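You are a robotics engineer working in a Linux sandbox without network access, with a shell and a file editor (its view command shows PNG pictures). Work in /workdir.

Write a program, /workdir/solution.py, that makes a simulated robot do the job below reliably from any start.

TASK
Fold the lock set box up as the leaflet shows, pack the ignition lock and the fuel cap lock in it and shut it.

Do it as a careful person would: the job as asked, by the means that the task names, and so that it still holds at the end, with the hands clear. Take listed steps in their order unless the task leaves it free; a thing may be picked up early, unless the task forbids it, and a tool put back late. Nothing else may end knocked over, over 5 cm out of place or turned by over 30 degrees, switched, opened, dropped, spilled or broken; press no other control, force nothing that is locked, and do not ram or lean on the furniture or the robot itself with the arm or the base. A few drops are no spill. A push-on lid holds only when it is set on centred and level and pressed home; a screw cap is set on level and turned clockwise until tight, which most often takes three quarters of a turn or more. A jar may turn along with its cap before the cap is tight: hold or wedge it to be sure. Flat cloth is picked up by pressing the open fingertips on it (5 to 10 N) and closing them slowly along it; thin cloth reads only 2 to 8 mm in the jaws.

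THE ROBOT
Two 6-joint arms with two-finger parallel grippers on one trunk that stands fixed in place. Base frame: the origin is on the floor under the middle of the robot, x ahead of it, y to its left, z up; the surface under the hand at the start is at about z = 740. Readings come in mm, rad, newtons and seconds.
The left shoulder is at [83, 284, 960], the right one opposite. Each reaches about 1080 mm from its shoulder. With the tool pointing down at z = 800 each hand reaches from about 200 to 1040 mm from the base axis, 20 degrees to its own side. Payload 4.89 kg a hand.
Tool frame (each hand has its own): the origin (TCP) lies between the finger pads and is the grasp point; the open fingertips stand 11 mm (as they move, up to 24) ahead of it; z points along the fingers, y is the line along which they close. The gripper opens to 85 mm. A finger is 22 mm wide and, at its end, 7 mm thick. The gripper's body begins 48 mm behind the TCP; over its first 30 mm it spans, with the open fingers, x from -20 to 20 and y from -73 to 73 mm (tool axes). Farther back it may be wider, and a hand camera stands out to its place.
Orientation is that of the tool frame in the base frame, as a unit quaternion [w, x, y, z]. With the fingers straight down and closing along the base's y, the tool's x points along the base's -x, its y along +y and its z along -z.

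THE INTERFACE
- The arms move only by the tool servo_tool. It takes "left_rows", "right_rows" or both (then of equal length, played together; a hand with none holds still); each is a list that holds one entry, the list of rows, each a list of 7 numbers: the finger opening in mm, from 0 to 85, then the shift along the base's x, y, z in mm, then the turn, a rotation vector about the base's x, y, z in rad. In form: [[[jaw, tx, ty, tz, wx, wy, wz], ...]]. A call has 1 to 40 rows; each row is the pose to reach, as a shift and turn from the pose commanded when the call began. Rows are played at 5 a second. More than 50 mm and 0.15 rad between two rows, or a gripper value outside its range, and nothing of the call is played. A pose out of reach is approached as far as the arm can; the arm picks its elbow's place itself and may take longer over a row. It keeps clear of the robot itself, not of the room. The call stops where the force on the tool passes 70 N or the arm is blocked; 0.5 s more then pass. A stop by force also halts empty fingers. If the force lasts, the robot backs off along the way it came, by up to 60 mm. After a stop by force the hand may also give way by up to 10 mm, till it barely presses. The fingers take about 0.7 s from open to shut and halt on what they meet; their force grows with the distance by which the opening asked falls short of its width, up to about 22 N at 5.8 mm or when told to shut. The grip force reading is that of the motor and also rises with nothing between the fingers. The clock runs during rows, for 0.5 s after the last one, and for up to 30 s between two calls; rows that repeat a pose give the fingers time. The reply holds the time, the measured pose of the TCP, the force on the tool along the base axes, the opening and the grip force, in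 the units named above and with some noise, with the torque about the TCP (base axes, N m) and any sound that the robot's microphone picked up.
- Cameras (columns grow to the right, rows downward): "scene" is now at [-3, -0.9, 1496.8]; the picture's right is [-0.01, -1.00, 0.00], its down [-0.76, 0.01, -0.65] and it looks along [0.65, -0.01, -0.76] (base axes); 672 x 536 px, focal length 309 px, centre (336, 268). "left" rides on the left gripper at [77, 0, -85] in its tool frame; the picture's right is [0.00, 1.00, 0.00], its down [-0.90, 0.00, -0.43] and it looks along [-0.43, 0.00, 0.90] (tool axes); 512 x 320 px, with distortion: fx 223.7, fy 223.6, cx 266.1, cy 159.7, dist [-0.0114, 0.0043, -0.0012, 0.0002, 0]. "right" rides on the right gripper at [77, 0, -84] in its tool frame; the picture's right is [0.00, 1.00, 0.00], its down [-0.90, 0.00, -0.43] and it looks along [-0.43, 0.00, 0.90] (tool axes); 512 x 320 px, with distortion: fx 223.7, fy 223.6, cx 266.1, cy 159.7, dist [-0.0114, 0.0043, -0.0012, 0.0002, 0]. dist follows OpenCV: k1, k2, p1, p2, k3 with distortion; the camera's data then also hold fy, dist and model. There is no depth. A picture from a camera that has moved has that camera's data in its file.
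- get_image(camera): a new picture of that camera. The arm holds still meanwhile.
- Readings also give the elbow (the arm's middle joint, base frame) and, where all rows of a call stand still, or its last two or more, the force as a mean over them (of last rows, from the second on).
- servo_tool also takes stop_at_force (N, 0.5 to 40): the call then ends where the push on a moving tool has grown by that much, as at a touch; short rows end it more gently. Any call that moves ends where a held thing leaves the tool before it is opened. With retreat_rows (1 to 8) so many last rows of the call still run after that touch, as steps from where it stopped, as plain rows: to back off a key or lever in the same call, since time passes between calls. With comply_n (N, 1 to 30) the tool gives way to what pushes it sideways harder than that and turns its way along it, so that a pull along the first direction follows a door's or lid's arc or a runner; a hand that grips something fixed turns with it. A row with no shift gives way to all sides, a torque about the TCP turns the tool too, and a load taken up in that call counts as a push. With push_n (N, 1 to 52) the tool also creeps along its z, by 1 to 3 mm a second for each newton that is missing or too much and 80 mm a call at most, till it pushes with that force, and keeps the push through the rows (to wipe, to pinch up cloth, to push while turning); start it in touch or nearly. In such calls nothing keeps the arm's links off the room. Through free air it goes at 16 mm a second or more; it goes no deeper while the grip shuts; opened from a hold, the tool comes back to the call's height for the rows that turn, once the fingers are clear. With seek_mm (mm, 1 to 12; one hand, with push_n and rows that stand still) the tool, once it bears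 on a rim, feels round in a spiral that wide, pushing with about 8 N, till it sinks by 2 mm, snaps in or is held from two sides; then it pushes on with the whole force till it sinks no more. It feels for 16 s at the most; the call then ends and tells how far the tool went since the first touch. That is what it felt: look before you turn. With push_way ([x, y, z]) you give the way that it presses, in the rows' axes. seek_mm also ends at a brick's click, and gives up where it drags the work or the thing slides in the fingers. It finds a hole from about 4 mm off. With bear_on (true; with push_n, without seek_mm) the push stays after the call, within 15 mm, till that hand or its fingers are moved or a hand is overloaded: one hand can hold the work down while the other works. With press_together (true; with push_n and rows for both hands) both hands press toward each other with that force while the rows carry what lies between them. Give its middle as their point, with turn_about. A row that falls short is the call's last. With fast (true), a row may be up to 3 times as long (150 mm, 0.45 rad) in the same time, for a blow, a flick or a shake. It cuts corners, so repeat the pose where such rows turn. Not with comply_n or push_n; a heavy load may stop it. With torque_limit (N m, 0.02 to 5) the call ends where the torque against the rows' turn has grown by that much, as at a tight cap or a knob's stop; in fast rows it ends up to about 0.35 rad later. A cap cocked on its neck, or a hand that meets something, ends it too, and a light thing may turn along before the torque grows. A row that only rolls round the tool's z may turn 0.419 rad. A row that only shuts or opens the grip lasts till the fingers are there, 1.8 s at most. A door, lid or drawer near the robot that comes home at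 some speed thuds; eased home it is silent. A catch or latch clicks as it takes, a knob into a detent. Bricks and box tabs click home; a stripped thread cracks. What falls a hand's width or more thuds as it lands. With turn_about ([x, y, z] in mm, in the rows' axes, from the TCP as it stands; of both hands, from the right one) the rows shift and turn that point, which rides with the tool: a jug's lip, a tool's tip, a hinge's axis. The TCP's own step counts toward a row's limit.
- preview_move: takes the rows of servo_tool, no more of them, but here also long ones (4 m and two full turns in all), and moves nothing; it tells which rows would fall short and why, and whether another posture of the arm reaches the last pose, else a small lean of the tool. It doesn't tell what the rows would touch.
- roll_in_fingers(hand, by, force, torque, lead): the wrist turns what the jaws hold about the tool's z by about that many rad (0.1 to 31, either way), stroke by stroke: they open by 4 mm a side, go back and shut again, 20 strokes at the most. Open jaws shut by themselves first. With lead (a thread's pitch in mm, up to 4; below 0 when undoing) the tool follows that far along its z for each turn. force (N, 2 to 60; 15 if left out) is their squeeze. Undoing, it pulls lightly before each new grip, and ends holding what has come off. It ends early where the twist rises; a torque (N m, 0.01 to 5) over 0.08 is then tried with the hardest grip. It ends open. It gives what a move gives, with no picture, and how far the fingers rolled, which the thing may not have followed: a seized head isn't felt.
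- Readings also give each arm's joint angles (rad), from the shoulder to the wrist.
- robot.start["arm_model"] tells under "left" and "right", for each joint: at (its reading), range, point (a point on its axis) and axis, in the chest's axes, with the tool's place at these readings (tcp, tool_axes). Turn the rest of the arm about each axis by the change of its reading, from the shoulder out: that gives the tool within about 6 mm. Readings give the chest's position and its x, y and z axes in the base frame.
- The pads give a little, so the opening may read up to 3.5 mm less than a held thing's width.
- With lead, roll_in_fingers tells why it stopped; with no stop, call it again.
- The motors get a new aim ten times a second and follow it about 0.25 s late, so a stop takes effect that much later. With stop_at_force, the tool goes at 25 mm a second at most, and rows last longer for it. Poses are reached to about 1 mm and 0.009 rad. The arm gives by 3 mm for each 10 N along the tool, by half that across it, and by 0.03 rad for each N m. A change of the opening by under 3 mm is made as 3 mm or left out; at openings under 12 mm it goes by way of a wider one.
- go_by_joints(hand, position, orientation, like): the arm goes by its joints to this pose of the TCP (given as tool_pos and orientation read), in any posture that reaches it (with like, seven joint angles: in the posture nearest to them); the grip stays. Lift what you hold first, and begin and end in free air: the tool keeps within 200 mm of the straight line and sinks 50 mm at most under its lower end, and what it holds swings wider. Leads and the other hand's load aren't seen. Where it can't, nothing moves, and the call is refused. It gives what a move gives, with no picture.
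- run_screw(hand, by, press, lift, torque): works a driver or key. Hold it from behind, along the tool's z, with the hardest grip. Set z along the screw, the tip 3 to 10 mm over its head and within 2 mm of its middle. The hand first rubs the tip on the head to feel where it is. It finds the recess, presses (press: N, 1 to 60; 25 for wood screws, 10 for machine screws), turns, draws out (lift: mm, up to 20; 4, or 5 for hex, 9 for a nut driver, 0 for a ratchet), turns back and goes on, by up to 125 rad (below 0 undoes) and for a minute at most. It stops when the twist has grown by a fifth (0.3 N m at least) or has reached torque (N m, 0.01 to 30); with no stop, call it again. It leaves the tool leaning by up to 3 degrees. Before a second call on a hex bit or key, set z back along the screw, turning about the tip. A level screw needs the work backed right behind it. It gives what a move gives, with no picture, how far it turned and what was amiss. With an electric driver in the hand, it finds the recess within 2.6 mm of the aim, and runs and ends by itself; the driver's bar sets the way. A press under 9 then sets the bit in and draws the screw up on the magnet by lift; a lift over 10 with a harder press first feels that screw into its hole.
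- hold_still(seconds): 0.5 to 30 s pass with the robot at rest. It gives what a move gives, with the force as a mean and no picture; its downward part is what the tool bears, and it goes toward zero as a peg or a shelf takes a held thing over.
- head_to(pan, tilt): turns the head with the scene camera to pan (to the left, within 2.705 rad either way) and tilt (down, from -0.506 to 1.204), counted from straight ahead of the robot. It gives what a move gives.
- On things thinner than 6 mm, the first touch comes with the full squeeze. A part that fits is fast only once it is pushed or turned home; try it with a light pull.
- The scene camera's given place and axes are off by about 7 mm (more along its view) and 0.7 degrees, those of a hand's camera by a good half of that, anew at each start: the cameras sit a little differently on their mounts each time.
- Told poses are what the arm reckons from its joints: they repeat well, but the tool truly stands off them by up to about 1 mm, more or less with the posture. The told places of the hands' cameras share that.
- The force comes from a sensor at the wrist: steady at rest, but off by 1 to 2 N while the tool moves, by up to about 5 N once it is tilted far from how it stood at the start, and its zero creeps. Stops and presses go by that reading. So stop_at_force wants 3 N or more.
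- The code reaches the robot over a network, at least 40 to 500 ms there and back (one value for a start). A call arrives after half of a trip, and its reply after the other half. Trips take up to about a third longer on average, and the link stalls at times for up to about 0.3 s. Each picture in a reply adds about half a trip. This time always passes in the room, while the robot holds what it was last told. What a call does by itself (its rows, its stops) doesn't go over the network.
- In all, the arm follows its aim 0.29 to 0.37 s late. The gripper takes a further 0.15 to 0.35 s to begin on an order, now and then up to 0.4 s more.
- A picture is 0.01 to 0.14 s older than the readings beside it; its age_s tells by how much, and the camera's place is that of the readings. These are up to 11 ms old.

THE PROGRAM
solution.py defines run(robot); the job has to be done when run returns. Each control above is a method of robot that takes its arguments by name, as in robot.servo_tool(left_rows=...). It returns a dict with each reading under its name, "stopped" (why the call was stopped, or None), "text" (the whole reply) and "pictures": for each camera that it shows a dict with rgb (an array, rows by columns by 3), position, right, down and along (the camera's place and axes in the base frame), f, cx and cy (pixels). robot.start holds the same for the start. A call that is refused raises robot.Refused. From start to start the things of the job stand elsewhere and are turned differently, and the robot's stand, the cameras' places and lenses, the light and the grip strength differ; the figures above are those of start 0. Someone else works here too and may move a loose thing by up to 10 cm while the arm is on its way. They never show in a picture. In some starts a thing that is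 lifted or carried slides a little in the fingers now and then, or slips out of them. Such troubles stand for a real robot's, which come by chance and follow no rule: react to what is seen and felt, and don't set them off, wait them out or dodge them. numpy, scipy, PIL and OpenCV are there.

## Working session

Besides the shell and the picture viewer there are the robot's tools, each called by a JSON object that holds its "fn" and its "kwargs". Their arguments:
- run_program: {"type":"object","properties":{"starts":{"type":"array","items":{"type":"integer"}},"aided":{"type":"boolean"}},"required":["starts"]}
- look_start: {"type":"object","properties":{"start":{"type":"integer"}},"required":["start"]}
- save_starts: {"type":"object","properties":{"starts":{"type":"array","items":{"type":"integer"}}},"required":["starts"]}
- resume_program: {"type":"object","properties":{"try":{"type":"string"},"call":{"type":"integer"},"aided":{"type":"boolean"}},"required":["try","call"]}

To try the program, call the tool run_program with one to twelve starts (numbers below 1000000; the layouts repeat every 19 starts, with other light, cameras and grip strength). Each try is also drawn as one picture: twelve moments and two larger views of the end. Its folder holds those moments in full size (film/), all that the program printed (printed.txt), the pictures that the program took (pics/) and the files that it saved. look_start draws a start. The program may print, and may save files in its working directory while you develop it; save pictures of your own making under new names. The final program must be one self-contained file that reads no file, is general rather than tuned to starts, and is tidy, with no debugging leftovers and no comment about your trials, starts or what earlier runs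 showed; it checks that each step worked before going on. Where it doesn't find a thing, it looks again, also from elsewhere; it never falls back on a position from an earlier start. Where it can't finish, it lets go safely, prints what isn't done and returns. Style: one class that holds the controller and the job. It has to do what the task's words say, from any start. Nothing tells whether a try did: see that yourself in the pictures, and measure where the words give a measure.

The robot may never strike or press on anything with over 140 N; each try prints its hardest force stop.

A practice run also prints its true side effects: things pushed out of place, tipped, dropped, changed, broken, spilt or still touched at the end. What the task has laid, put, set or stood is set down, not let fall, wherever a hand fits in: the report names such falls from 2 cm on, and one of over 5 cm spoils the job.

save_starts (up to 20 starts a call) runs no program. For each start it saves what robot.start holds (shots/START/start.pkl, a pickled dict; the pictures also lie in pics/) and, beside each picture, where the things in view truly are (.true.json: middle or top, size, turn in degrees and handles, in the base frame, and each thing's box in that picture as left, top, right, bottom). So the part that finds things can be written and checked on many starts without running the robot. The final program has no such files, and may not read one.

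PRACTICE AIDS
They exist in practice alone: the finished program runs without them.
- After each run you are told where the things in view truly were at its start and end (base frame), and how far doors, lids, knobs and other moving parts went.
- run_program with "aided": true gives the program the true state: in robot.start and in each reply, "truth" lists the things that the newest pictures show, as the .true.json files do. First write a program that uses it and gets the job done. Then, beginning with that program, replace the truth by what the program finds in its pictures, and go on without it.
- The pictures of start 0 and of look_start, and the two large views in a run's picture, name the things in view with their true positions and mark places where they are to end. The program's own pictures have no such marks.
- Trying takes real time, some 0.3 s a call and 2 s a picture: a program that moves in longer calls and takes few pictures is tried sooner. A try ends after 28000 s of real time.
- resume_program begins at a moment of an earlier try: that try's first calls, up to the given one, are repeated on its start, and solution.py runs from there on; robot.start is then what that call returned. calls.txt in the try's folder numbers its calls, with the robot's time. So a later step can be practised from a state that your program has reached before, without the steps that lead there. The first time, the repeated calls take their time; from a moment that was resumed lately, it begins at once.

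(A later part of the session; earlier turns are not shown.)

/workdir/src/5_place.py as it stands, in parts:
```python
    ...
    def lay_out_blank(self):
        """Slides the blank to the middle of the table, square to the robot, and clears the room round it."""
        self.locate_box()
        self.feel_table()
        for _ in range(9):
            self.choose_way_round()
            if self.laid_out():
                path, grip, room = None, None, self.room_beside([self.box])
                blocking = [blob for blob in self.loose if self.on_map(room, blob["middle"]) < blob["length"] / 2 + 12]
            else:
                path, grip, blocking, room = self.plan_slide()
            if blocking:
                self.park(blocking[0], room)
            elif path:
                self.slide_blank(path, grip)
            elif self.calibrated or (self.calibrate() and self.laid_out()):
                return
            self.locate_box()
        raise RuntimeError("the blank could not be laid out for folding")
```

```bash
cd /workdir && cat src/7_*.py src/8_*.py; cat dev/devlog.py; cat lg sl; cat dev/res.py; ls dev runs
```

```text
    # ------------------------------------------------------------------ handling the locks

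    def see_locks(self, pic, near):
        """The locks round a point that lie wholly in a hand's picture, clear of its open fingers, by name."""
        grid = np.stack(np.meshgrid(*[np.arange(-190, 190, 1.25)] * 2, indexing="ij"), -1) + near
        top, box, pixels = self.top_view(pic, grid, 17)
        last_row = np.where(abs(pixels[..., 0] - pic["cx"]) < 58, 275, 182)
        clear = (top.max(-1) > 0) & (pixels[..., 1] < last_row) & (grid[..., 0] > self.table_edge + 5)
        mask = self.foreign(top, box) | ~clear
        # A ring round the cap's blue keyhole parts it from whatever it touches.
        for keyhole in self.blobs(clear & (top @ [-1.0, 0.0, 1.0] > 0.12 * top.sum(-1) + 15), grid, 70):
            mask &= abs(np.linalg.norm(grid - keyhole["middle"], axis=-1) - 35) > 1.5
        labels = ndimage.label(ndimage.binary_opening(mask, iterations=2) | ~clear)[0]
        blobs = self.blobs((labels > 0) & ~np.isin(labels, labels[~clear]), grid, 1000)
        found = {}
        for blob in sorted(blobs, key=lambda blob: -np.linalg.norm(blob["middle"] - near)):
            if 45 < blob["length"] < 130:
                name = "ignition lock" if blob["length"] > 74 else "fuel cap lock"
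                found[name] = dict(blob, name=name)
        return found

    def hand_for(self, point):
        return min(HANDS, key=lambda hand: np.linalg.norm(point - self.shoulders[hand]))

    def examine(self, near, names):
        """Looks down on a point with the nearer hand. Gives the nearest of these locks that it sees there."""
        hand = self.hand_for(near)
        self.stand_aside(*[other for other in HANDS if other != hand])
        for _ in range(3):
            seen = self.see_locks(self.look_from({hand: self.view_pose(hand, near, 270, lean=8)})[0], near)
            lock = min((seen[name] for name in names if name in seen), default=None,
                       key=lambda lock: np.linalg.norm(lock["middle"] - near))
            if lock is None or np.linalg.norm(lock["middle"] - near) < 30:
                break
            near = lock["middle"]
        return lock and dict(lock, hand=hand)

    def find_lock(self, name, hints):
        """Looks for a lock at the hinted places, where the head sees loose things, and all round the box."""
        for head in HEAD_POSES:
            self.map_table(self.look_round(*head))
            loose = sorted(self.loose, key=lambda blob: abs(blob["length"] - 2 * LOCKS[name]["radius"]))
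            places = hints + [blob["middle"] for blob in loose]
            if head == HEAD_POSES[-1]:
                places += list(self.in_base([(a, b) for a in (-70, 150) for b in (-330, -130, 60, 250, 440)], self.box))
            for place in places:
                lock = self.examine(place, [name])
                if lock:
                    return lock
        raise RuntimeError(f"the {name} is nowhere to be seen")

    def room_at(self, points, lock):
        """How far points are from the box, the furniture and all loose things but this lock."""
        room = self.on_map(self.floor_room, points)
        for blob in self.loose:
            if np.linalg.norm(blob["middle"] - lock["middle"]) > 35:
                room = np.minimum(room, np.linalg.norm(points - blob["middle"], axis=-1) - blob["length"] / 2)
        return room

    def carrying_pose(self, lock, point, height, spin=0, jaw=0):
        """The pose with the fingertips, were they shut on the lock, `height` over a point of the table."""
        matrix = turn(Z, spin) @ lock["axes"]
        tip = np.array([*point, TABLE_Z + height])
        return tip - matrix[:, 2] * finger_length(LOCKS[lock["name"]]["width"]), matrix, jaw

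    def holds(self, hand):
        return self.aim[hand][2] == 0 and self.opening(hand) > 18

    def grasp(self, lock):
        """Takes hold of a lock that still lies where it was seen. True if it is then in the hand."""
        hand, middle, width = lock["hand"], lock["middle"], LOCKS[lock["name"]]["width"]
        if lock["name"] == "ignition lock" or lock["breadth"] < 46:
            lock["azimuth"] = 180 + wrap(lock["heading"], 180)
        else:
            lock["azimuth"] = max((180, 150, 210, 120, 240, 90, 270), key=lambda a: min(25, self.room_at(
                middle + np.outer([-1, 1], [-sin(a), cos(a)]) * (width / 2 + 18), lock).min()))
        lock["axes"] = self.reach_lean(hand, middle) @ tool(lock["azimuth"])

        def over(height, jaw):
            return self.carrying_pose(lock, middle, height, jaw=jaw)

        self.go(hand, over(115, 85), over(62, 85), over(62, 85), over(62, 85))
        again = self.see_locks(self.picture(hand), middle).get(lock["name"])
        jaw = width + (14 if self.in_tray(lock) else 24)
        if again and np.linalg.norm(again["middle"] - middle) < 10:
            self.go(hand, over(62, jaw))
            if self.go(hand, over(8, jaw), step=5, stop_at_force=6):
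                self.go(hand, over(8, 0))
                self.wait(0.5)
                if self.holds(hand):
                    return True
            self.shift(hand, jaw=jaw)
        self.go(hand, over(115, jaw))
        return False

    def carry(self, lock, goal, spin):
        """Carries a lock to over the goal, turning it by `spin`, no higher than what is in the way asks for."""
        start = np.array(self.in_base(self.tip(lock["hand"]), self.box))
        share = np.linspace(0, 1, int(max(np.linalg.norm(goal - start) / 25, abs(spin) / 7)) + 3)
        points = start + np.outer(share, goal - start)
        high = ndimage.binary_dilation(self.room_at(points, lock) < LOCKS[lock["name"]]["radius"] + 15)
        heights = np.where(high, 74 if self.angles else 56, 24)
        poses = [self.carrying_pose(lock, point, height, spin * t) for point, height, t in zip(points, heights, share)]
        return self.go(lock["hand"], *poses, step=28, holding=True) and self.holds(lock["hand"])

    def lower(self, hand):
        """Lowers what the hand holds until it bears on something. Gives the height of the fingertips then."""
        for _ in range(3):
            height = self.tip(hand)[2]
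            self.shift(hand, (0, 0, 3 - height), step=4, stop_at_force=4.5, holding=True)
            if not self.holds(hand) or self.tip(hand)[2] < 16 or self.tip(hand)[2] > height - 2:
                break
        return self.tip(hand)[2]

    def release(self, hand):
        self.shift(hand, jaw=min(self.opening(hand) + 11, 85))
        self.go(hand, self.lifted(hand, 110))

    def transfer(self, lock, goal, spin=0):
        """Takes a grasped lock to the goal and sets it down. False if it left the fingers or the place was taken."""
        hand = lock["hand"]
        arrived = self.carry(lock, goal, spin)
        if arrived and self.lower(hand) > 34 and self.holds(hand):
            arrived, lock["axes"] = False, self.aim[hand][1]
            if self.carry(lock, lock["middle"], -spin):
                self.lower(hand)
        elif not arrived and self.holds(hand):
            self.lower(hand)
        arrived = arrived and self.holds(hand)
        if self.holds(hand):
            self.release(hand)
        self.go(hand, self.lifted(hand, 110))
        return arrived

    def park(self, blob, room):
        """Moves a lock to the nearest free spot that is out of the blank's way."""
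        lock = self.examine(blob["middle"], LOCKS)
        if lock is None or np.linalg.norm(lock["middle"] - blob["middle"]) > 40:
            return
        shoulder = self.shoulders[lock["hand"]]
        spare = np.min([room - 45, self.room_at(MAP, lock) - 50, MAP[..., 0] - self.table_edge - 40,
                        860 - np.linalg.norm(MAP - shoulder, axis=-1), MAP[..., 1] * np.sign(shoulder[1])], axis=0)
        spare = np.minimum(spare - LOCKS[lock["name"]]["radius"], 0)
        spot = MAP.reshape(-1, 2)[np.argmax(20 * spare - np.linalg.norm(MAP - lock["middle"], axis=-1))]
        if self.grasp(lock):
            self.transfer(lock, spot)

    def in_tray(self, lock):
        axes, origin = self.box_axes(self.box)
        a, b = ((lock["points"] - origin[:2]) @ axes[:2, :2]).T
        return abs(a).max() < 97 and -68 < b.min() and b.max() < 72

    def place_in_tray(self, name, others):
        """The first of a lock's places in the tray that the other lock leaves free."""
        places = self.in_base(LOCKS[name]["places"], self.box)
        room = [min([np.linalg.norm(other["points"] - place, axis=1).min() for other in others] + [33])
                for place in places]
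        return places[np.argmax(room)]

    def pack_locks(self):
        """Goes on until both locks are seen in the tray. One that has slipped into it is set down properly if the
        fingers get round it."""
        settled = set()
        for _ in range(14):
            seen = {}
            for pic in sorted(self.inspect(), key=lambda pic: pic["name"] == self.front_hand):
                seen.update(self.see_locks(pic, self.in_base((0, 50), self.box)))
            inside = {name: lock for name, lock in seen.items() if self.in_tray(lock)}
            settled &= set(inside)
            name = next((name for name in LOCKS if name not in settled), None)
            if name is None:
                return
            lock = self.find_lock(name, [seen[name]["middle"]] if name in seen else [])
            goal = self.place_in_tray(name, [inside[other] for other in inside if other != name])
            if self.grasp(lock):
                azimuth = 180 + self.mirror * wrap(LOCKS[name]["azimuth"] - 180) + wrap(self.box[2], 180)
                if self.transfer(lock, goal, azimuth - lock["azimuth"]):
                    settled.add(name)
            elif name in inside:
                settled.add(name)
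        raise RuntimeError(f"the {name} could not be put in the tray")

    # ------------------------------------------------------------------ shutting the lid

    def raise_lid(self):
        """Lifts the lid by its flap, gets a finger under it and pushes it up and over the tray."""
        hand, holder, holding = self.lid_hand, self.front_hand, tool(180, 50, -90)
        flap = self.angles["flap"]
        self.go(holder, self.at((-91.5, -35, 110), holding), self.at((-91.5, -35, 60), holding))
        self.go(holder, self.at((-91.5, -35, 44), holding), step=3)

        def on_flap(a, jaw, out=22):
            b, z = 176 + out * cos(flap), out * sin(flap)
            point = (0, 69 + b * cos(a) - z * sin(a), 1.5 + b * sin(a) + z * cos(a))
            return self.at(point, tool(180, flap - 90 + a, -90))[:2] + (jaw,)

        if not self.angles.get("back"):
            self.go(hand, on_flap(0, 28, 100), on_flap(0, 28))
            self.go(hand, on_flap(0, 0))
            self.go(hand, *[on_flap(a, 0) for a in range(4, 61, 4)])
            self.wait(3)
            self.go(hand, *[on_flap(a, 0) for a in range(56, 27, -4)])
            self.go(hand, on_flap(28, 36))
            self.go(hand, on_flap(28, 36, 70))

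        def under(a):
            radius = 176 + a / 45
            return self.at((0, 69 + radius * cos(a), 1.5 + radius * sin(a)), tool(-90, np.clip(75 - a, 0, 52), 90),
                           edge=(11, 0, -25))

        low = tool(-90, 50, 90)
        self.go(hand, self.at((0, 310, 170), tool()), self.at((0, 310, 100), low), self.at((0, 280, 40), low))
        self.go(hand, under(14))
        self.go(hand, *[under(a) for a in range(18, 91, 3)])
        self.go(hand, *[self.at(self.lid_point(a, 104 + (a - 90) / 9), tool(-90), edge=(11, 0, 0))
                        for a in range(93, 136, 3)])
        self.go(holder, self.at((-91.5, -40, 60), holding), self.at((-91.5, -120, 90), holding),
                self.at((-30, -260, 90), holding))

    @staticmethod
    def lid_point(angle, radius):
        """A point on the lid's outer face when the back wall stands and the lid has turned by `angle` in all."""
        return 0, 69 + radius * cos(angle) + 1.5 * sin(angle), 49.5 + radius * sin(angle) - 1.5 * cos(angle)

    def tuck_lid(self):
        """Lowers the lid while the other hand guides the flap in behind the front wall, and presses it home.

        True if the lid went all the way down."""
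        hand, guide = self.lid_hand, self.front_hand

        def on_lid(a):
            return self.at(self.lid_point(a, 95), tool(180, 20, 90))

        def on_flap(b, z):
            return self.at((0, b, z), tool(-90, 30, -90), edge=(-11, 0, 0))

        self.go(hand, on_lid(135))
        self.go(hand, *[on_lid(a) for a in range(138, 157, 3)])
        self.go(guide, on_flap(-150, 90), on_flap(-100, 84))
        self.go(guide, on_flap(-80, 84), on_flap(-70, 80), on_flap(-60, 76), on_flap(-52, 74), step=4)
        before = self.force(hand)
        for push in (0, 4, 8):
            self.go(hand, on_lid(156), step=3)
            for a, b, z in ((159, -53, 68), (162, -55, 65), (165, -56, 65), (168, -58, 65)):
                self.move({hand: [on_lid(a)], guide: [on_flap(b + push, z)]}, step=3)
            if (self.force(hand) - before)[2] < 7:
                break
        self.go(guide, on_flap(-90, 70), on_flap(-120, 70))
        self.go(hand, *[on_lid(a) for a in range(170, 183, 2)], stop_at_force=20)
        self.wait(5)
        home = self.tip(hand)[2] < 55
        self.shift(hand, (0, 0, 20), step=4)
        self.shift(hand, (0, 0, 80))
        return home

    def lid_is_down(self):
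        """Looks across the box from low down, where a lid that has come up stands out against the table."""
        self.stand_aside(self.lid_hand)
        view = self.view_pose(self.front_hand, self.box[:2] + [30, 0], 200, lean=-35)
        pic = self.look_from({self.front_hand: view})[0]
        self.angles.update({"back": 90, "lid": 90, "flap": 90})
        grid = np.stack(np.meshgrid(np.arange(-90, 135, 2), np.arange(-130, 130, 2), indexing="ij"), -1) + self.box[:2]
        top, box, _ = self.top_view(pic, grid, 50)
        self.dbg = np.sum(self.is_card(top) & ~ndimage.binary_dilation(box, iterations=5)) * 4
        return self.dbg < 250

    def shut_lid(self):
        for _ in range(4):
            self.raise_lid()
            home = self.tuck_lid()
            if self.lid_is_down() and home:
                return
            self.angles.update({"back": 30, "lid": 33, "flap": 48})
            self.inspect()
        raise RuntimeError("the lid does not stay down")

    # ------------------------------------------------------------------ the job

    def withdraw(self):
        """Sets down or lets go of what the hands hold, and takes them clear."""
        for hand in HANDS:
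            if self.holds(hand):
                self.lower(hand)
            if 2 < self.opening(hand) < 70:
                self.release(hand)
        self.stand_aside()

    def run(self):
        steps = [("laying the blank out", self.lay_out_blank),
                 ("folding the sides up", self.fold_sides),
                 ("folding the ears in", self.fold_ears),
                 ("locking the front wall", self.fold_front),
                 ("folding the lid's wings and flap up", self.fold_lid_flaps),
                 ("packing the locks", self.pack_locks),
                 ("shutting the lid", self.shut_lid)]
        troubles = (RuntimeError, self.robot.Refused)
        for k, (_, step) in enumerate(steps):
            try:
                step()
            except troubles as trouble:
                print(f"Stopped because {trouble}. Not done: " + ", ".join(name for name, _ in steps[k:]) + ".")
                break
        else:
            print("The box is folded, both locks are in it and its lid is shut.")
        try:
            self.withdraw()
        except troubles as trouble:
            print(f"The hands could not be taken clear because {trouble}.")


def run(robot):
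    LockSetPacker(robot).run()


# ---- development only
import json, sys, traceback
np.set_printoptions(precision=1,suppress=True,linewidth=200)
LOG=open('log.txt','w')
def log(*a): print(*a,file=LOG); LOG.flush()
SHORT={'left side':'Ls','right side':'Rs','left front ear':'Lf','right front ear':'Rf','left back ear':'Lb','right back ear':'Rb','front wall':'F','wall top':'T','inner wall':'I','back wall':'B','lid':'Lid','left lid wing':'Lw','right lid wing':'Rw','lid flap':'Fl'}
REF={'left side':(-91.5,0),'right side':(91.5,0),'front wall':(0,-69.1),'back wall':(0,69.1),'lid':(0,117),'lid flap':(0,245.2),'left lid wing':(-86.9,181.3),'right lid wing':(86.9,181.3),'wall top':(0,-117)}
class Dev(LockSetPacker):
    n=0; truth={}; shots=[]
    def true_box(s):
        t=s.truth; b=t.get('lock set box')
        if not b: return None
        now=lambda k: abs(t.get('lock set box '+k,{}).get('now',9))<1
        A=[(0,0)];Q=[b['centre'][:2]]
        for k,v in REF.items():
            if 'lock set box '+k not in t or (k=='wall top' and not now('front wall')) or ('lid' in k and not now('back wall')) or ('lid ' in k and not now('lid')): continue
            A.append(v);Q.append(t['lock set box '+k]['pivot'][:2])
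        A=np.array(A,float)@[1,1j];Q=np.array(Q)@[1,1j]
        a=np.angle(np.sum((Q-Q.mean())*np.conj(A-A.mean()))) if len(A)>2 else np.radians(b['yaw'])
        c=Q.mean()-A.mean()*np.exp(1j*a); return np.array([c.real,c.imag,np.degrees(a)])
    def call(s,name,**kw):
        r=LockSetPacker.call(s,name,**kw); s.n+=1
        if r.get('truth'): s.truth={t['name']:t for t in r['truth']}
        f=sys._getframe(1); st=[]
        while f:
            if f.f_code.co_name not in('call','go','move','shift','<listcomp>','<lambda>','run','wait','both','wrapped','picture') and f.f_globals is globals(): st.append(f'{f.f_code.co_name}:{f.f_lineno}' if not st else f.f_code.co_name)
            f=f.f_back
        o=f"{s.n} {'<'.join(st[:2])}"
        tb=s.true_box(); ang={SHORT[k[13:]]:v['now'] for k,v in s.truth.items() if 'now' in v}
        if name=='get_image':
            o+=' PIC '+kw['camera']
            s.shots.append(dict(n=s.n,cam=kw['camera'],where=st,box=list(s.box),true=None if tb is None else list(tb),ang=ang,angles=dict(s.angles),mirror=s.mirror,mount=list(s.mounts[kw['camera']]),rise=s.rise.get(kw['camera'],0),edge=s.table_edge,locks={k:v for k,v in s.truth.items() if k in LOCKS},tool=None if kw['camera']=='scene' else [np.array(x).tolist() for x in s.measured(kw['camera'])]))
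            json.dump(s.shots,open('shots.json','w'))
        elif name!='head_to':
            for h,l in((s.lid_hand,'L'),(s.front_hand,'F')):
                if s.tip(h)[2]<125: o+=f" {l}{s.tip(h).round(1)}f{s.force(h).round(0).astype(int)}w{s.opening(h):.0f}"
        if tb is not None:
            d=(tb-s.box)[:2]@s.box_axes(s.box)[0][:2,:2]; o+=f" box({d[0]:.1f},{d[1]:.1f},{wrap(tb[2]-s.box[2]):.1f})"+(f"t{s.truth['lock set box']['tilt']}" if s.truth['lock set box']['tilt'] else '')
        o+=' '+' '.join(f"{k}={v:.0f}" for k,v in sorted(ang.items()) if abs(v)>.7)
        for h in HANDS:
            if name=='get_image' and np.linalg.norm(s.measured(h)[0]-s.aim[h][0])>3: o+=f' DRIFT {h} {s.measured(h)[0]-s.aim[h][0]}'
        if name=='get_image' or 'transfer' in st or 'grasp' in ''.join(st): o+=''.join(f" {k[:3]}{np.round(v['centre']).astype(int)}" for k,v in s.truth.items() if k in LOCKS)
        if r.get('stopped'): o+=' STOP '+r['stopped'][:110]
        for l in r['text'].split('\n'):
            if any(w in l for w in('heard','short')): o+=' | '+l[:150]
        log(re.sub(r'\[ +','[',re.sub(r' +',' ',o))); return r
def _wrap(name):
    fn=getattr(LockSetPacker,name)
    def wrapped(s,*a,**k):
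        r=fn(s,*a,**k)
        def short(x):
            if isinstance(x,dict): return {k[:3]:short(v) for k,v in x.items() if k not in('points','name')} if 'rgb' not in x else 'pic'
            if isinstance(x,(list,tuple)): return [short(v) for v in (x if len(x)<8 else x[-1:])]
            if isinstance(x,np.ndarray): return x.round(1).tolist() if x.size<7 else '.'
            return round(float(x),2) if isinstance(x,(float,np.floating)) else x
        log('   #',name,short(r), (a[1],float(round(s.dbg.max(),2))) if name=='measure_angle' else s.dbg if name=='lid_is_down' else short(s.loose) if name=='map_table' else short(s.rise) if name=='feel_table' else short(s.mounts) if name=='calibrate' else '',s.table_edge if name=='map_table' else ''); return r
    setattr(Dev,name,wrapped)
for _n in ('fit_box','plan_slide','see_locks','lid_is_down','map_table','feel_table','calibrate','pry','measure_angle','measure_angles','in_hand','lid_state','locks_inside'):
    if hasattr(LockSetPacker,_n): _wrap(_n)
def run(robot):
    d=Dev(robot)
    try: d.run()
    except Exception: log(traceback.format_exc()); print(traceback.format_exc()[-600:])
    log('time',d.reply['time'])
    if robot.start.get('truth'): d.picture('scene')
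#!/bin/bash
# lg [pattern-to-drop] : newest run's log
d=$(ls -d /workdir/runs/* | tail -1); echo $d; sed -E "s/ (${1:-XX})=-?[0-9]+//g" $d/log.txt | cut -c1-200
#!/bin/bash
# sl run from-pattern count [drop]
grep -A${3:-30} -m1 -E "$2" /workdir/runs/$1/log.txt | sed -E "s/ (${4:-Lf|Rf|Lb|Rb|Ls|Rs})=-?[0-9]+//g; s/press_tabs_home/pth/; s/<fold_[a-z_]*//" | cut -c1-190


def resumed(robot,angles=None,shots=None):
    s=Dev(robot); s.angles=dict(angles or {})
    for h in HANDS:
        if s.aim[h][2]<4: s.aim[h]=s.aim[h][:2]+(0,)
    s.picture('scene'); s.box=s.true_box(); s.choose_way_round(); s.calibrated=True
    return s
dev:
base.py
devlog.py
ed.py
exp.py
geo.py
h.py
mont.py
ops.py
ortho_all.py
res.py
t1.py
t2.py
t3.py
t4.py
t5.py
t6.py
t7.py
truth.json
truth.py

runs:
002_start0
003_start0
004_start1
005_start1
006_start1
007_start1
008_start0
009_start9
010_start0
011_start0
012_start0
013_start0
014_start0
015_start0
016_start0
017_start0
018_start0
019_start0
020_start0
021_start0
022_start0
023_start0
024_start0
025_start0
026_start0
028_start16
028_start18
028_start3
028_start8
029_start0
029_start4
030_start0
031_start4
032_start1
032_start16
032_start4
032_start9
033_start0
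033_start1
033_start2
033_start3
033_start4
033_start5
034_start3
```

```bash
cd /workdir && sed -i 's/for _ in range(9):\n            self.choose/XX/' src/5_place.py && python3 - <<'E'
exec(open('/workdir/dev/ed.py').read())
print(open('/workdir/dev/ed.py').read())
E
sed -i 's/        for _ in range(9):/        for _ in range(12):/' src/5_place.py && ./mk
```

```text
def sub(p,a,b,cnt=1):
    p='/workdir/'+p; t=open(p).read(); assert a in t,(p,a); open(p,'w').write(t.replace(a,b,cnt))
def between(p,a,b,new):
    p='/workdir/'+p; t=open(p).read(); i=t.index(a); j=t.index(b,i) if b else len(t); open(p,'w').write(t[:i]+new+t[j:])

1310 solution.py
```

{"fn": "run_program", "kwargs": {"starts": [3,5,6,7,8,9], "aided": true}}

```text
start 3: the program ran to its end; ended at 641 s after 285 calls; force stops 0; side effects: none; picture: runs/035_start3/film.png
truly, at the start (base frame, mm): lock set box middle [649.0, 43.0, 741.0], turned 104.0 degrees; ignition lock middle [607.0, -321.0, 757.0], turned 24.0 degrees; lock set box inside top [647.0, 43.0, 743.0], turned 104.0 degrees; fuel cap lock middle [855.0, 232.0, 756.0], turned -100.0 degrees; lock set box left lid wing middle [497.0, -104.0, 741.0], turned to 0.0 degrees (shut 90.0, open 0.0); lock set box left back ear middle [588.0, -92.0, 741.0], turned to 0.0 degrees (shut 90.0, open 0.0); lock set box left side middle [678.0, -69.0, 741.0], turned to -0.0 degrees (shut 90.0, open 0.0); lock set box lid middle [473.0, -2.0, 741.0], turned to -0.0 degrees (shut 90.0, open 0.0); lock set box back wall middle [559.0, 20.0, 741.0], turned to 0.0 degrees (shut 90.0, open 0.0); lock set box lid flap middle [392.0, -23.0, 741.0], turned to -0.0 degrees (shut 90.0, open 0.0); lock set box left front ear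 middle [770.0, -45.0, 741.0], turned to -0.0 degrees (shut 90.0, open 0.0); lock set box right lid wing middle [444.0, 99.0, 741.0], turned to 0.0 degrees (shut 90.0, open 0.0); lock set box right back ear middle [530.0, 132.0, 741.0], turned to 0.0 degrees (shut 90.0, open 0.0); lock set box front wall middle [739.0, 66.0, 741.0], turned to -0.0 degrees (shut 90.0, open 0.0)
truly, at the end (base frame, mm): lock set box middle [657.0, 50.0, 741.0], turned 179.0 degrees
truly, parts that move: lock set box left lid wing turns from 90 (shut) to 0 (open) degrees: 0 at the start, 0 to 160.6 on the way, 95.8 at the end; lock set box left back ear turns from 90 (shut) to 0 (open) degrees: 0 at the start, -14.5 to 146.7 on the way, 89.5 at the end; lock set box left side turns from 90 (shut) to 0 (open) degrees: -0 at the start, -0.1 to 141.5 on the way, 89.5 at the end; lock set box lid turns from 90 (shut) to 0 (open) degrees: -0 at the start, -0.1 to 93.4 on the way, 93.4 at the end; lock set box back wall turns from 90 (shut) to 0 (open) degrees: 0 at the start, -1 to 90.5 on the way, 89.3 at the end; lock set box lid flap turns from 90 (shut) to 0 (open) degrees: -0 at the start, -0 to 111.8 on the way, 86.7 at the end; lock set box left front ear turns from 90 (shut) to 0 (open) degrees: -0 at the start, -14.5 to 146.6 on the way, 89.6 at the end; lock set box right lid wing turns from 90 (shut) to 0 (open) degrees: 0 at the start, 0 to 161.6 on the way, 96.4 at the end
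The box is folded, both locks are in it and its lid is shut.

start 5: the program ran to its end; ended at 596 s after 275 calls; force stops 0; side effects: none; picture: runs/035_start5/film.png
truly, at the start (base frame, mm): lock set box middle [702.0, 6.0, 741.0], turned 27.0 degrees; ignition lock middle [724.0, -413.0, 757.0], turned 21.0 degrees; lock set box inside top [701.0, 8.0, 743.0], turned 27.0 degrees; fuel cap lock middle [917.0, 188.0, 756.0], turned -107.0 degrees; lock set box lid flap middle [582.0, 242.0, 741.0], turned to 0.0 degrees (shut 90.0, open 0.0); lock set box lid middle [620.0, 168.0, 741.0], turned to -0.0 degrees (shut 90.0, open 0.0); lock set box left lid wing middle [525.0, 123.0, 741.0], turned to 0.0 degrees (shut 90.0, open 0.0); lock set box right lid wing middle [712.0, 218.0, 741.0], turned to 0.0 degrees (shut 90.0, open 0.0); lock set box back wall middle [660.0, 90.0, 741.0], turned to -0.0 degrees (shut 90.0, open 0.0); lock set box left back ear middle [557.0, 37.0, 741.0], turned to 0.0 degrees (shut 90.0, open 0.0); lock set box right back ear middle [763.0, 141.0, 741.0], turned to 0.0 degrees (shut 90.0, open 0.0); lock set box left front ear middle [642.0, -131.0, 741.0], turned to -0.0 degrees (shut 90.0, open 0.0); lock set box left side middle [599.0, -46.0, 741.0], turned to 0.0 degrees (shut 90.0, open 0.0); lock set box inner wall middle [769.0, -125.0, 741.0], turned to -0.0 degrees (shut 90.0, open 0.0); lock set box wall top middle [757.0, -101.0, 741.0], turned to -0.0 degrees (shut 90.0, open 0.0); lock set box right side middle [805.0, 59.0, 741.0], turned to 0.0 degrees (shut 90.0, open 0.0)
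truly, at the end (base frame, mm): lock set box middle [713.0, -70.0, 741.0], turned 0.0 degrees; ignition lock middle [682.0, -68.0, 760.0], turned 50.0 degrees; lock set box inside top [713.0, -68.0, 743.0], turned 0.0 degrees; fuel cap lock middle [756.0, -66.0, 759.0], turned -108.0 degrees
truly, parts that move: lock set box lid flap turns from 90 (shut) to 0 (open) degrees: 0 at the start, 0 to 109.3 on the way, 85.5 at the end; lock set box lid turns from 90 (shut) to 0 (open) degrees: -0 at the start, -0.2 to 94.3 on the way, 94.3 at the end; lock set box left lid wing turns from 90 (shut) to 0 (open) degrees: 0 at the start, 0 to 161.4 on the way, 96.4 at the end; lock set box right lid wing turns from 90 (shut) to 0 (open) degrees: 0 at the start, 0 to 160.6 on the way, 95.8 at the end; lock set box back wall turns from 90 (shut) to 0 (open) degrees: -0 at the start, -0.9 to 90.5 on the way, 88.1 at the end; lock set box left back ear turns from 90 (shut) to 0 (open) degrees: 0 at the start, -18.1 to 144.4 on the way, 89.4 at the end; lock set box right back ear turns from 90 (shut) to 0 (open) degrees: 0 at the start, -14.5 to 145.8 on the way, 89.4 at the end; lock set box left front ear turns from 90 (shut) to 0 (open) degrees: -0 at the start, -18.1 to 143.6 on the way, 89.6 at the end
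The box is folded, both locks are in it and its lid is shut.

start 6: the program ran to its end; ended at 686 s after 284 calls; force stops 0; side effects: none; picture: runs/035_start6/film.png
truly, at the start (base frame, mm): lock set box middle [723.0, 126.0, 741.0], turned 171.0 degrees; ignition lock middle [542.0, -135.0, 757.0], turned 62.0 degrees; lock set box inside top [723.0, 125.0, 743.0], turned 171.0 degrees; fuel cap lock middle [822.0, 399.0, 756.0], turned 33.0 degrees; lock set box right lid wing middle [591.0, -39.0, 741.0], turned to 0.0 degrees (shut 90.0, open 0.0); lock set box lid flap middle [682.0, -135.0, 741.0], turned to 0.0 degrees (shut 90.0, open 0.0); lock set box right front ear middle [624.0, 238.0, 741.0], turned to -0.0 degrees (shut 90.0, open 0.0); lock set box inner wall middle [746.0, 272.0, 741.0], turned to 0.0 degrees (shut 90.0, open 0.0); lock set box lid middle [695.0, -53.0, 741.0], turned to -0.0 degrees (shut 90.0, open 0.0); lock set box wall top middle [742.0, 246.0, 741.0], turned to -0.0 degrees (shut 90.0, open 0.0); lock set box front wall middle [738.0, 219.0, 741.0], turned to -0.0 degrees (shut 90.0, open 0.0); lock set box right back ear middle [595.0, 53.0, 741.0], turned to 0.0 degrees (shut 90.0, open 0.0); lock set box right side middle [609.0, 144.0, 741.0], turned to 0.0 degrees (shut 90.0, open 0.0); lock set box back wall middle [709.0, 34.0, 741.0], turned to -0.0 degrees (shut 90.0, open 0.0); lock set box left lid wing middle [798.0, -72.0, 741.0], turned to 0.0 degrees (shut 90.0, open 0.0); lock set box left front ear middle [852.0, 202.0, 741.0], turned to -0.0 degrees (shut 90.0, open 0.0)
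truly, at the end (base frame, mm): 
truly, parts that move: lock set box right lid wing turns from 90 (shut) to 0 (open) degrees: 0 at the start, 0 to 159.8 on the way, 95.4 at the end; lock set box lid flap turns from 90 (shut) to 0 (open) degrees: 0 at the start, 0 to 111.5 on the way, 87 at the end; lock set box right front ear turns from 90 (shut) to 0 (open) degrees: -0 at the start, -19.6 to 145.8 on the way, 89.6 at the end; lock set box inner wall turns from 90 (shut) to 0 (open) degrees: 0 at the start, -0.1 to 124.1 on the way, 97.7 at the end; lock set box lid turns from 90 (shut) to 0 (open) degrees: -0 at the start, -0.2 to 93.1 on the way, 93.1 at the end; lock set box wall top turns from 90 (shut) to 0 (open) degrees: -0 at the start, -0 to 83.2 on the way, 81.3 at the end; lock set box front wall turns from 90 (shut) to 0 (open) degrees: -0 at the start, -0 to 90.8 on the way, 89.5 at the end; lock set box right back ear turns from 90 (shut) to 0 (open) degrees: 0 at the start, -19.6 to 145.2 on the way, 89.5 at the end
The box is folded, both locks are in it and its lid is shut.

start 7: the program ran to its end; ended at 607 s after 275 calls; force stops 0; side effects: none; picture: runs/035_start7/film.png
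truly, at the start (base frame, mm): lock set box middle [797.0, 0.0, 741.0], turned -20.0 degrees; ignition lock middle [836.0, -291.0, 757.0], turned -60.0 degrees; lock set box inside top [798.0, 1.0, 743.0], turned -20.0 degrees; fuel cap lock middle [777.0, 355.0, 756.0], turned -130.0 degrees; lock set box left lid wing middle [763.0, 209.0, 741.0], turned to 0.0 degrees (shut 90.0, open 0.0); lock set box left back ear middle [721.0, 127.0, 741.0], turned to 0.0 degrees (shut 90.0, open 0.0); lock set box inner wall middle [746.0, -139.0, 741.0], turned to -0.0 degrees (shut 90.0, open 0.0); lock set box left front ear middle [656.0, -49.0, 741.0], turned to -0.0 degrees (shut 90.0, open 0.0); lock set box wall top middle [756.0, -114.0, 741.0], turned to -0.0 degrees (shut 90.0, open 0.0); lock set box left side middle [689.0, 40.0, 741.0], turned to 0.0 degrees (shut 90.0, open 0.0); lock set box lid middle [860.0, 170.0, 741.0], turned to -0.0 degrees (shut 90.0, open 0.0); lock set box lid flap middle [889.0, 248.0, 741.0], turned to 0.0 degrees (shut 90.0, open 0.0); lock set box front wall middle [765.0, -88.0, 741.0], turned to -0.0 degrees (shut 90.0, open 0.0); lock set box back wall middle [830.0, 87.0, 741.0], turned to -0.0 degrees (shut 90.0, open 0.0); lock set box right front ear middle [873.0, -130.0, 741.0], turned to -0.0 degrees (shut 90.0, open 0.0)
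truly, at the end (base frame, mm): lock set box middle [712.0, -50.0, 741.0], turned -1.0 degrees; ignition lock middle [680.0, -46.0, 760.0], turned 49.0 degrees; lock set box inside top [712.0, -48.0, 743.0], turned -1.0 degrees; fuel cap lock middle [758.0, -49.0, 759.0], turned -121.0 degrees
truly, parts that move: lock set box left lid wing turns from 90 (shut) to 0 (open) degrees: 0 at the start, 0 to 160.2 on the way, 95.4 at the end; lock set box left back ear turns from 90 (shut) to 0 (open) degrees: 0 at the start, -14.9 to 146.4 on the way, 89.4 at the end; lock set box inner wall turns from 90 (shut) to 0 (open) degrees: -0 at the start, -0.1 to 122.7 on the way, 96.7 at the end; lock set box left front ear turns from 90 (shut) to 0 (open) degrees: -0 at the start, -14.9 to 146.5 on the way, 89.6 at the end; lock set box wall top turns from 90 (shut) to 0 (open) degrees: -0 at the start, -0 to 84.2 on the way, 82.4 at the end; lock set box left side turns from 90 (shut) to 0 (open) degrees: 0 at the start, 0 to 141.7 on the way, 89.6 at the end; lock set box lid turns from 90 (shut) to 0 (open) degrees: -0 at the start, -0.3 to 94.8 on the way, 94.8 at the end; lock set box lid flap turns from 90 (shut) to 0 (open) degrees: 0 at the start, 0 to 105.6 on the way, 84.9 at the end
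The box is folded, both locks are in it and its lid is shut.

start 8: the program ran to its end; ended at 688 s after 277 calls; force stops 0; side effects: none; picture: runs/035_start8/film.png
truly, at the start (base frame, mm): lock set box middle [775.0, 15.0, 741.0], turned -146.0 degrees; ignition lock middle [678.0, -375.0, 757.0], turned -91.0 degrees; lock set box inside top [776.0, 13.0, 743.0], turned -146.0 degrees; fuel cap lock middle [919.0, 251.0, 756.0], turned 143.0 degrees; lock set box inner wall middle [692.0, 137.0, 741.0], turned to 0.0 degrees (shut 90.0, open 0.0); lock set box wall top middle [707.0, 115.0, 741.0], turned to -0.0 degrees (shut 90.0, open 0.0); lock set box right lid wing middle [790.0, -197.0, 741.0], turned to 0.0 degrees (shut 90.0, open 0.0); lock set box left front ear middle [817.0, 158.0, 741.0], turned to -0.0 degrees (shut 90.0, open 0.0); lock set box right back ear middle [731.0, -127.0, 741.0], turned to 0.0 degrees (shut 90.0, open 0.0); lock set box front wall middle [722.0, 92.0, 741.0], turned to -0.0 degrees (shut 90.0, open 0.0); lock set box right side middle [679.0, -50.0, 741.0], turned to 0.0 degrees (shut 90.0, open 0.0); lock set box lid middle [876.0, -136.0, 741.0], turned to -0.0 degrees (shut 90.0, open 0.0); lock set box back wall middle [827.0, -63.0, 741.0], turned to -0.0 degrees (shut 90.0, open 0.0); lock set box right front ear middle [626.0, 29.0, 741.0], turned to -0.0 degrees (shut 90.0, open 0.0); lock set box lid flap middle [922.0, -205.0, 741.0], turned to 0.0 degrees (shut 90.0, open 0.0); lock set box left side middle [871.0, 79.0, 741.0], turned to 0.0 degrees (shut 90.0, open 0.0)
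truly, at the end (base frame, mm): lock set box middle [713.0, 69.0, 741.0], turned -180.0 degrees
truly, parts that move: lock set box inner wall turns from 90 (shut) to 0 (open) degrees: 0 at the start, -0.1 to 122.4 on the way, 99.4 at the end; lock set box wall top turns from 90 (shut) to 0 (open) degrees: -0 at the start, -0 to 81.5 on the way, 79.7 at the end; lock set box right lid wing turns from 90 (shut) to 0 (open) degrees: 0 at the start, 0 to 157.8 on the way, 94.1 at the end; lock set box left front ear turns from 90 (shut) to 0 (open) degrees: -0 at the start, -13.8 to 145.6 on the way, 89.6 at the end; lock set box right back ear turns from 90 (shut) to 0 (open) degrees: 0 at the start, -14.1 to 144.2 on the way, 89.5 at the end; lock set box front wall turns from 90 (shut) to 0 (open) degrees: -0 at the start, -0 to 91.2 on the way, 89.5 at the end; lock set box right side turns from 90 (shut) to 0 (open) degrees: 0 at the start, 0 to 141.3 on the way, 89.7 at the end; lock set box lid turns from 90 (shut) to 0 (open) degrees: -0 at the start, -0.2 to 93.5 on the way, 93.5 at the end
The box is folded, both locks are in it and its lid is shut.

start 9: the program ran to its end; ended at 654 s after 267 calls; force stops 0; side effects: none; picture: runs/035_start9/film.png
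truly, at the start (base frame, mm): lock set box middle [712.0, -3.0, 741.0], turned -124.0 degrees; ignition lock middle [821.0, -410.0, 757.0], turned 44.0 degrees; lock set box inside top [713.0, -4.0, 743.0], turned -124.0 degrees; fuel cap lock middle [859.0, 348.0, 756.0], turned -99.0 degrees; lock set box left front ear middle [697.0, 146.0, 741.0], turned to -0.0 degrees (shut 90.0, open 0.0); lock set box left side middle [776.0, 93.0, 741.0], turned to 0.0 degrees (shut 90.0, open 0.0); lock set box inner wall middle [589.0, 78.0, 741.0], turned to 0.0 degrees (shut 90.0, open 0.0); lock set box wall top middle [611.0, 64.0, 741.0], turned to -0.0 degrees (shut 90.0, open 0.0); lock set box front wall middle [634.0, 48.0, 741.0], turned to -0.0 degrees (shut 90.0, open 0.0); lock set box left back ear middle [853.0, 42.0, 741.0], turned to 0.0 degrees (shut 90.0, open 0.0); lock set box right side middle [648.0, -100.0, 741.0], turned to 0.0 degrees (shut 90.0, open 0.0); lock set box right back ear middle [725.0, -151.0, 741.0], turned to 0.0 degrees (shut 90.0, open 0.0); lock set box right front ear middle [569.0, -47.0, 741.0], turned to -0.0 degrees (shut 90.0, open 0.0); lock set box back wall middle [790.0, -55.0, 741.0], turned to -0.0 degrees (shut 90.0, open 0.0); lock set box right lid wing middle [808.0, -192.0, 741.0], turned to 0.0 degrees (shut 90.0, open 0.0); lock set box left lid wing middle [923.0, -17.0, 741.0], turned to 0.0 degrees (shut 90.0, open 0.0)
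truly, at the end (base frame, mm): 
truly, parts that move: lock set box left front ear turns from 90 (shut) to 0 (open) degrees: -0 at the start, -14 to 143.7 on the way, 89.6 at the end; lock set box left side turns from 90 (shut) to 0 (open) degrees: 0 at the start, -0.1 to 141.2 on the way, 89.6 at the end; lock set box inner wall turns from 90 (shut) to 0 (open) degrees: 0 at the start, -0.1 to 123.8 on the way, 96.7 at the end; lock set box wall top turns from 90 (shut) to 0 (open) degrees: -0 at the start, -0 to 84.3 on the way, 82.4 at the end; lock set box front wall turns from 90 (shut) to 0 (open) degrees: -0 at the start, -0 to 91.9 on the way, 89.5 at the end; lock set box left back ear turns from 90 (shut) to 0 (open) degrees: 0 at the start, -14 to 144.3 on the way, 89.5 at the end; lock set box right side turns from 90 (shut) to 0 (open) degrees: 0 at the start, -0.2 to 141 on the way, 89.7 at the end; lock set box right back ear turns from 90 (shut) to 0 (open) degrees: 0 at the start, -13.5 to 148.2 on the way, 89.4 at the end
The box is folded, both locks are in it and its lid is shut.
```

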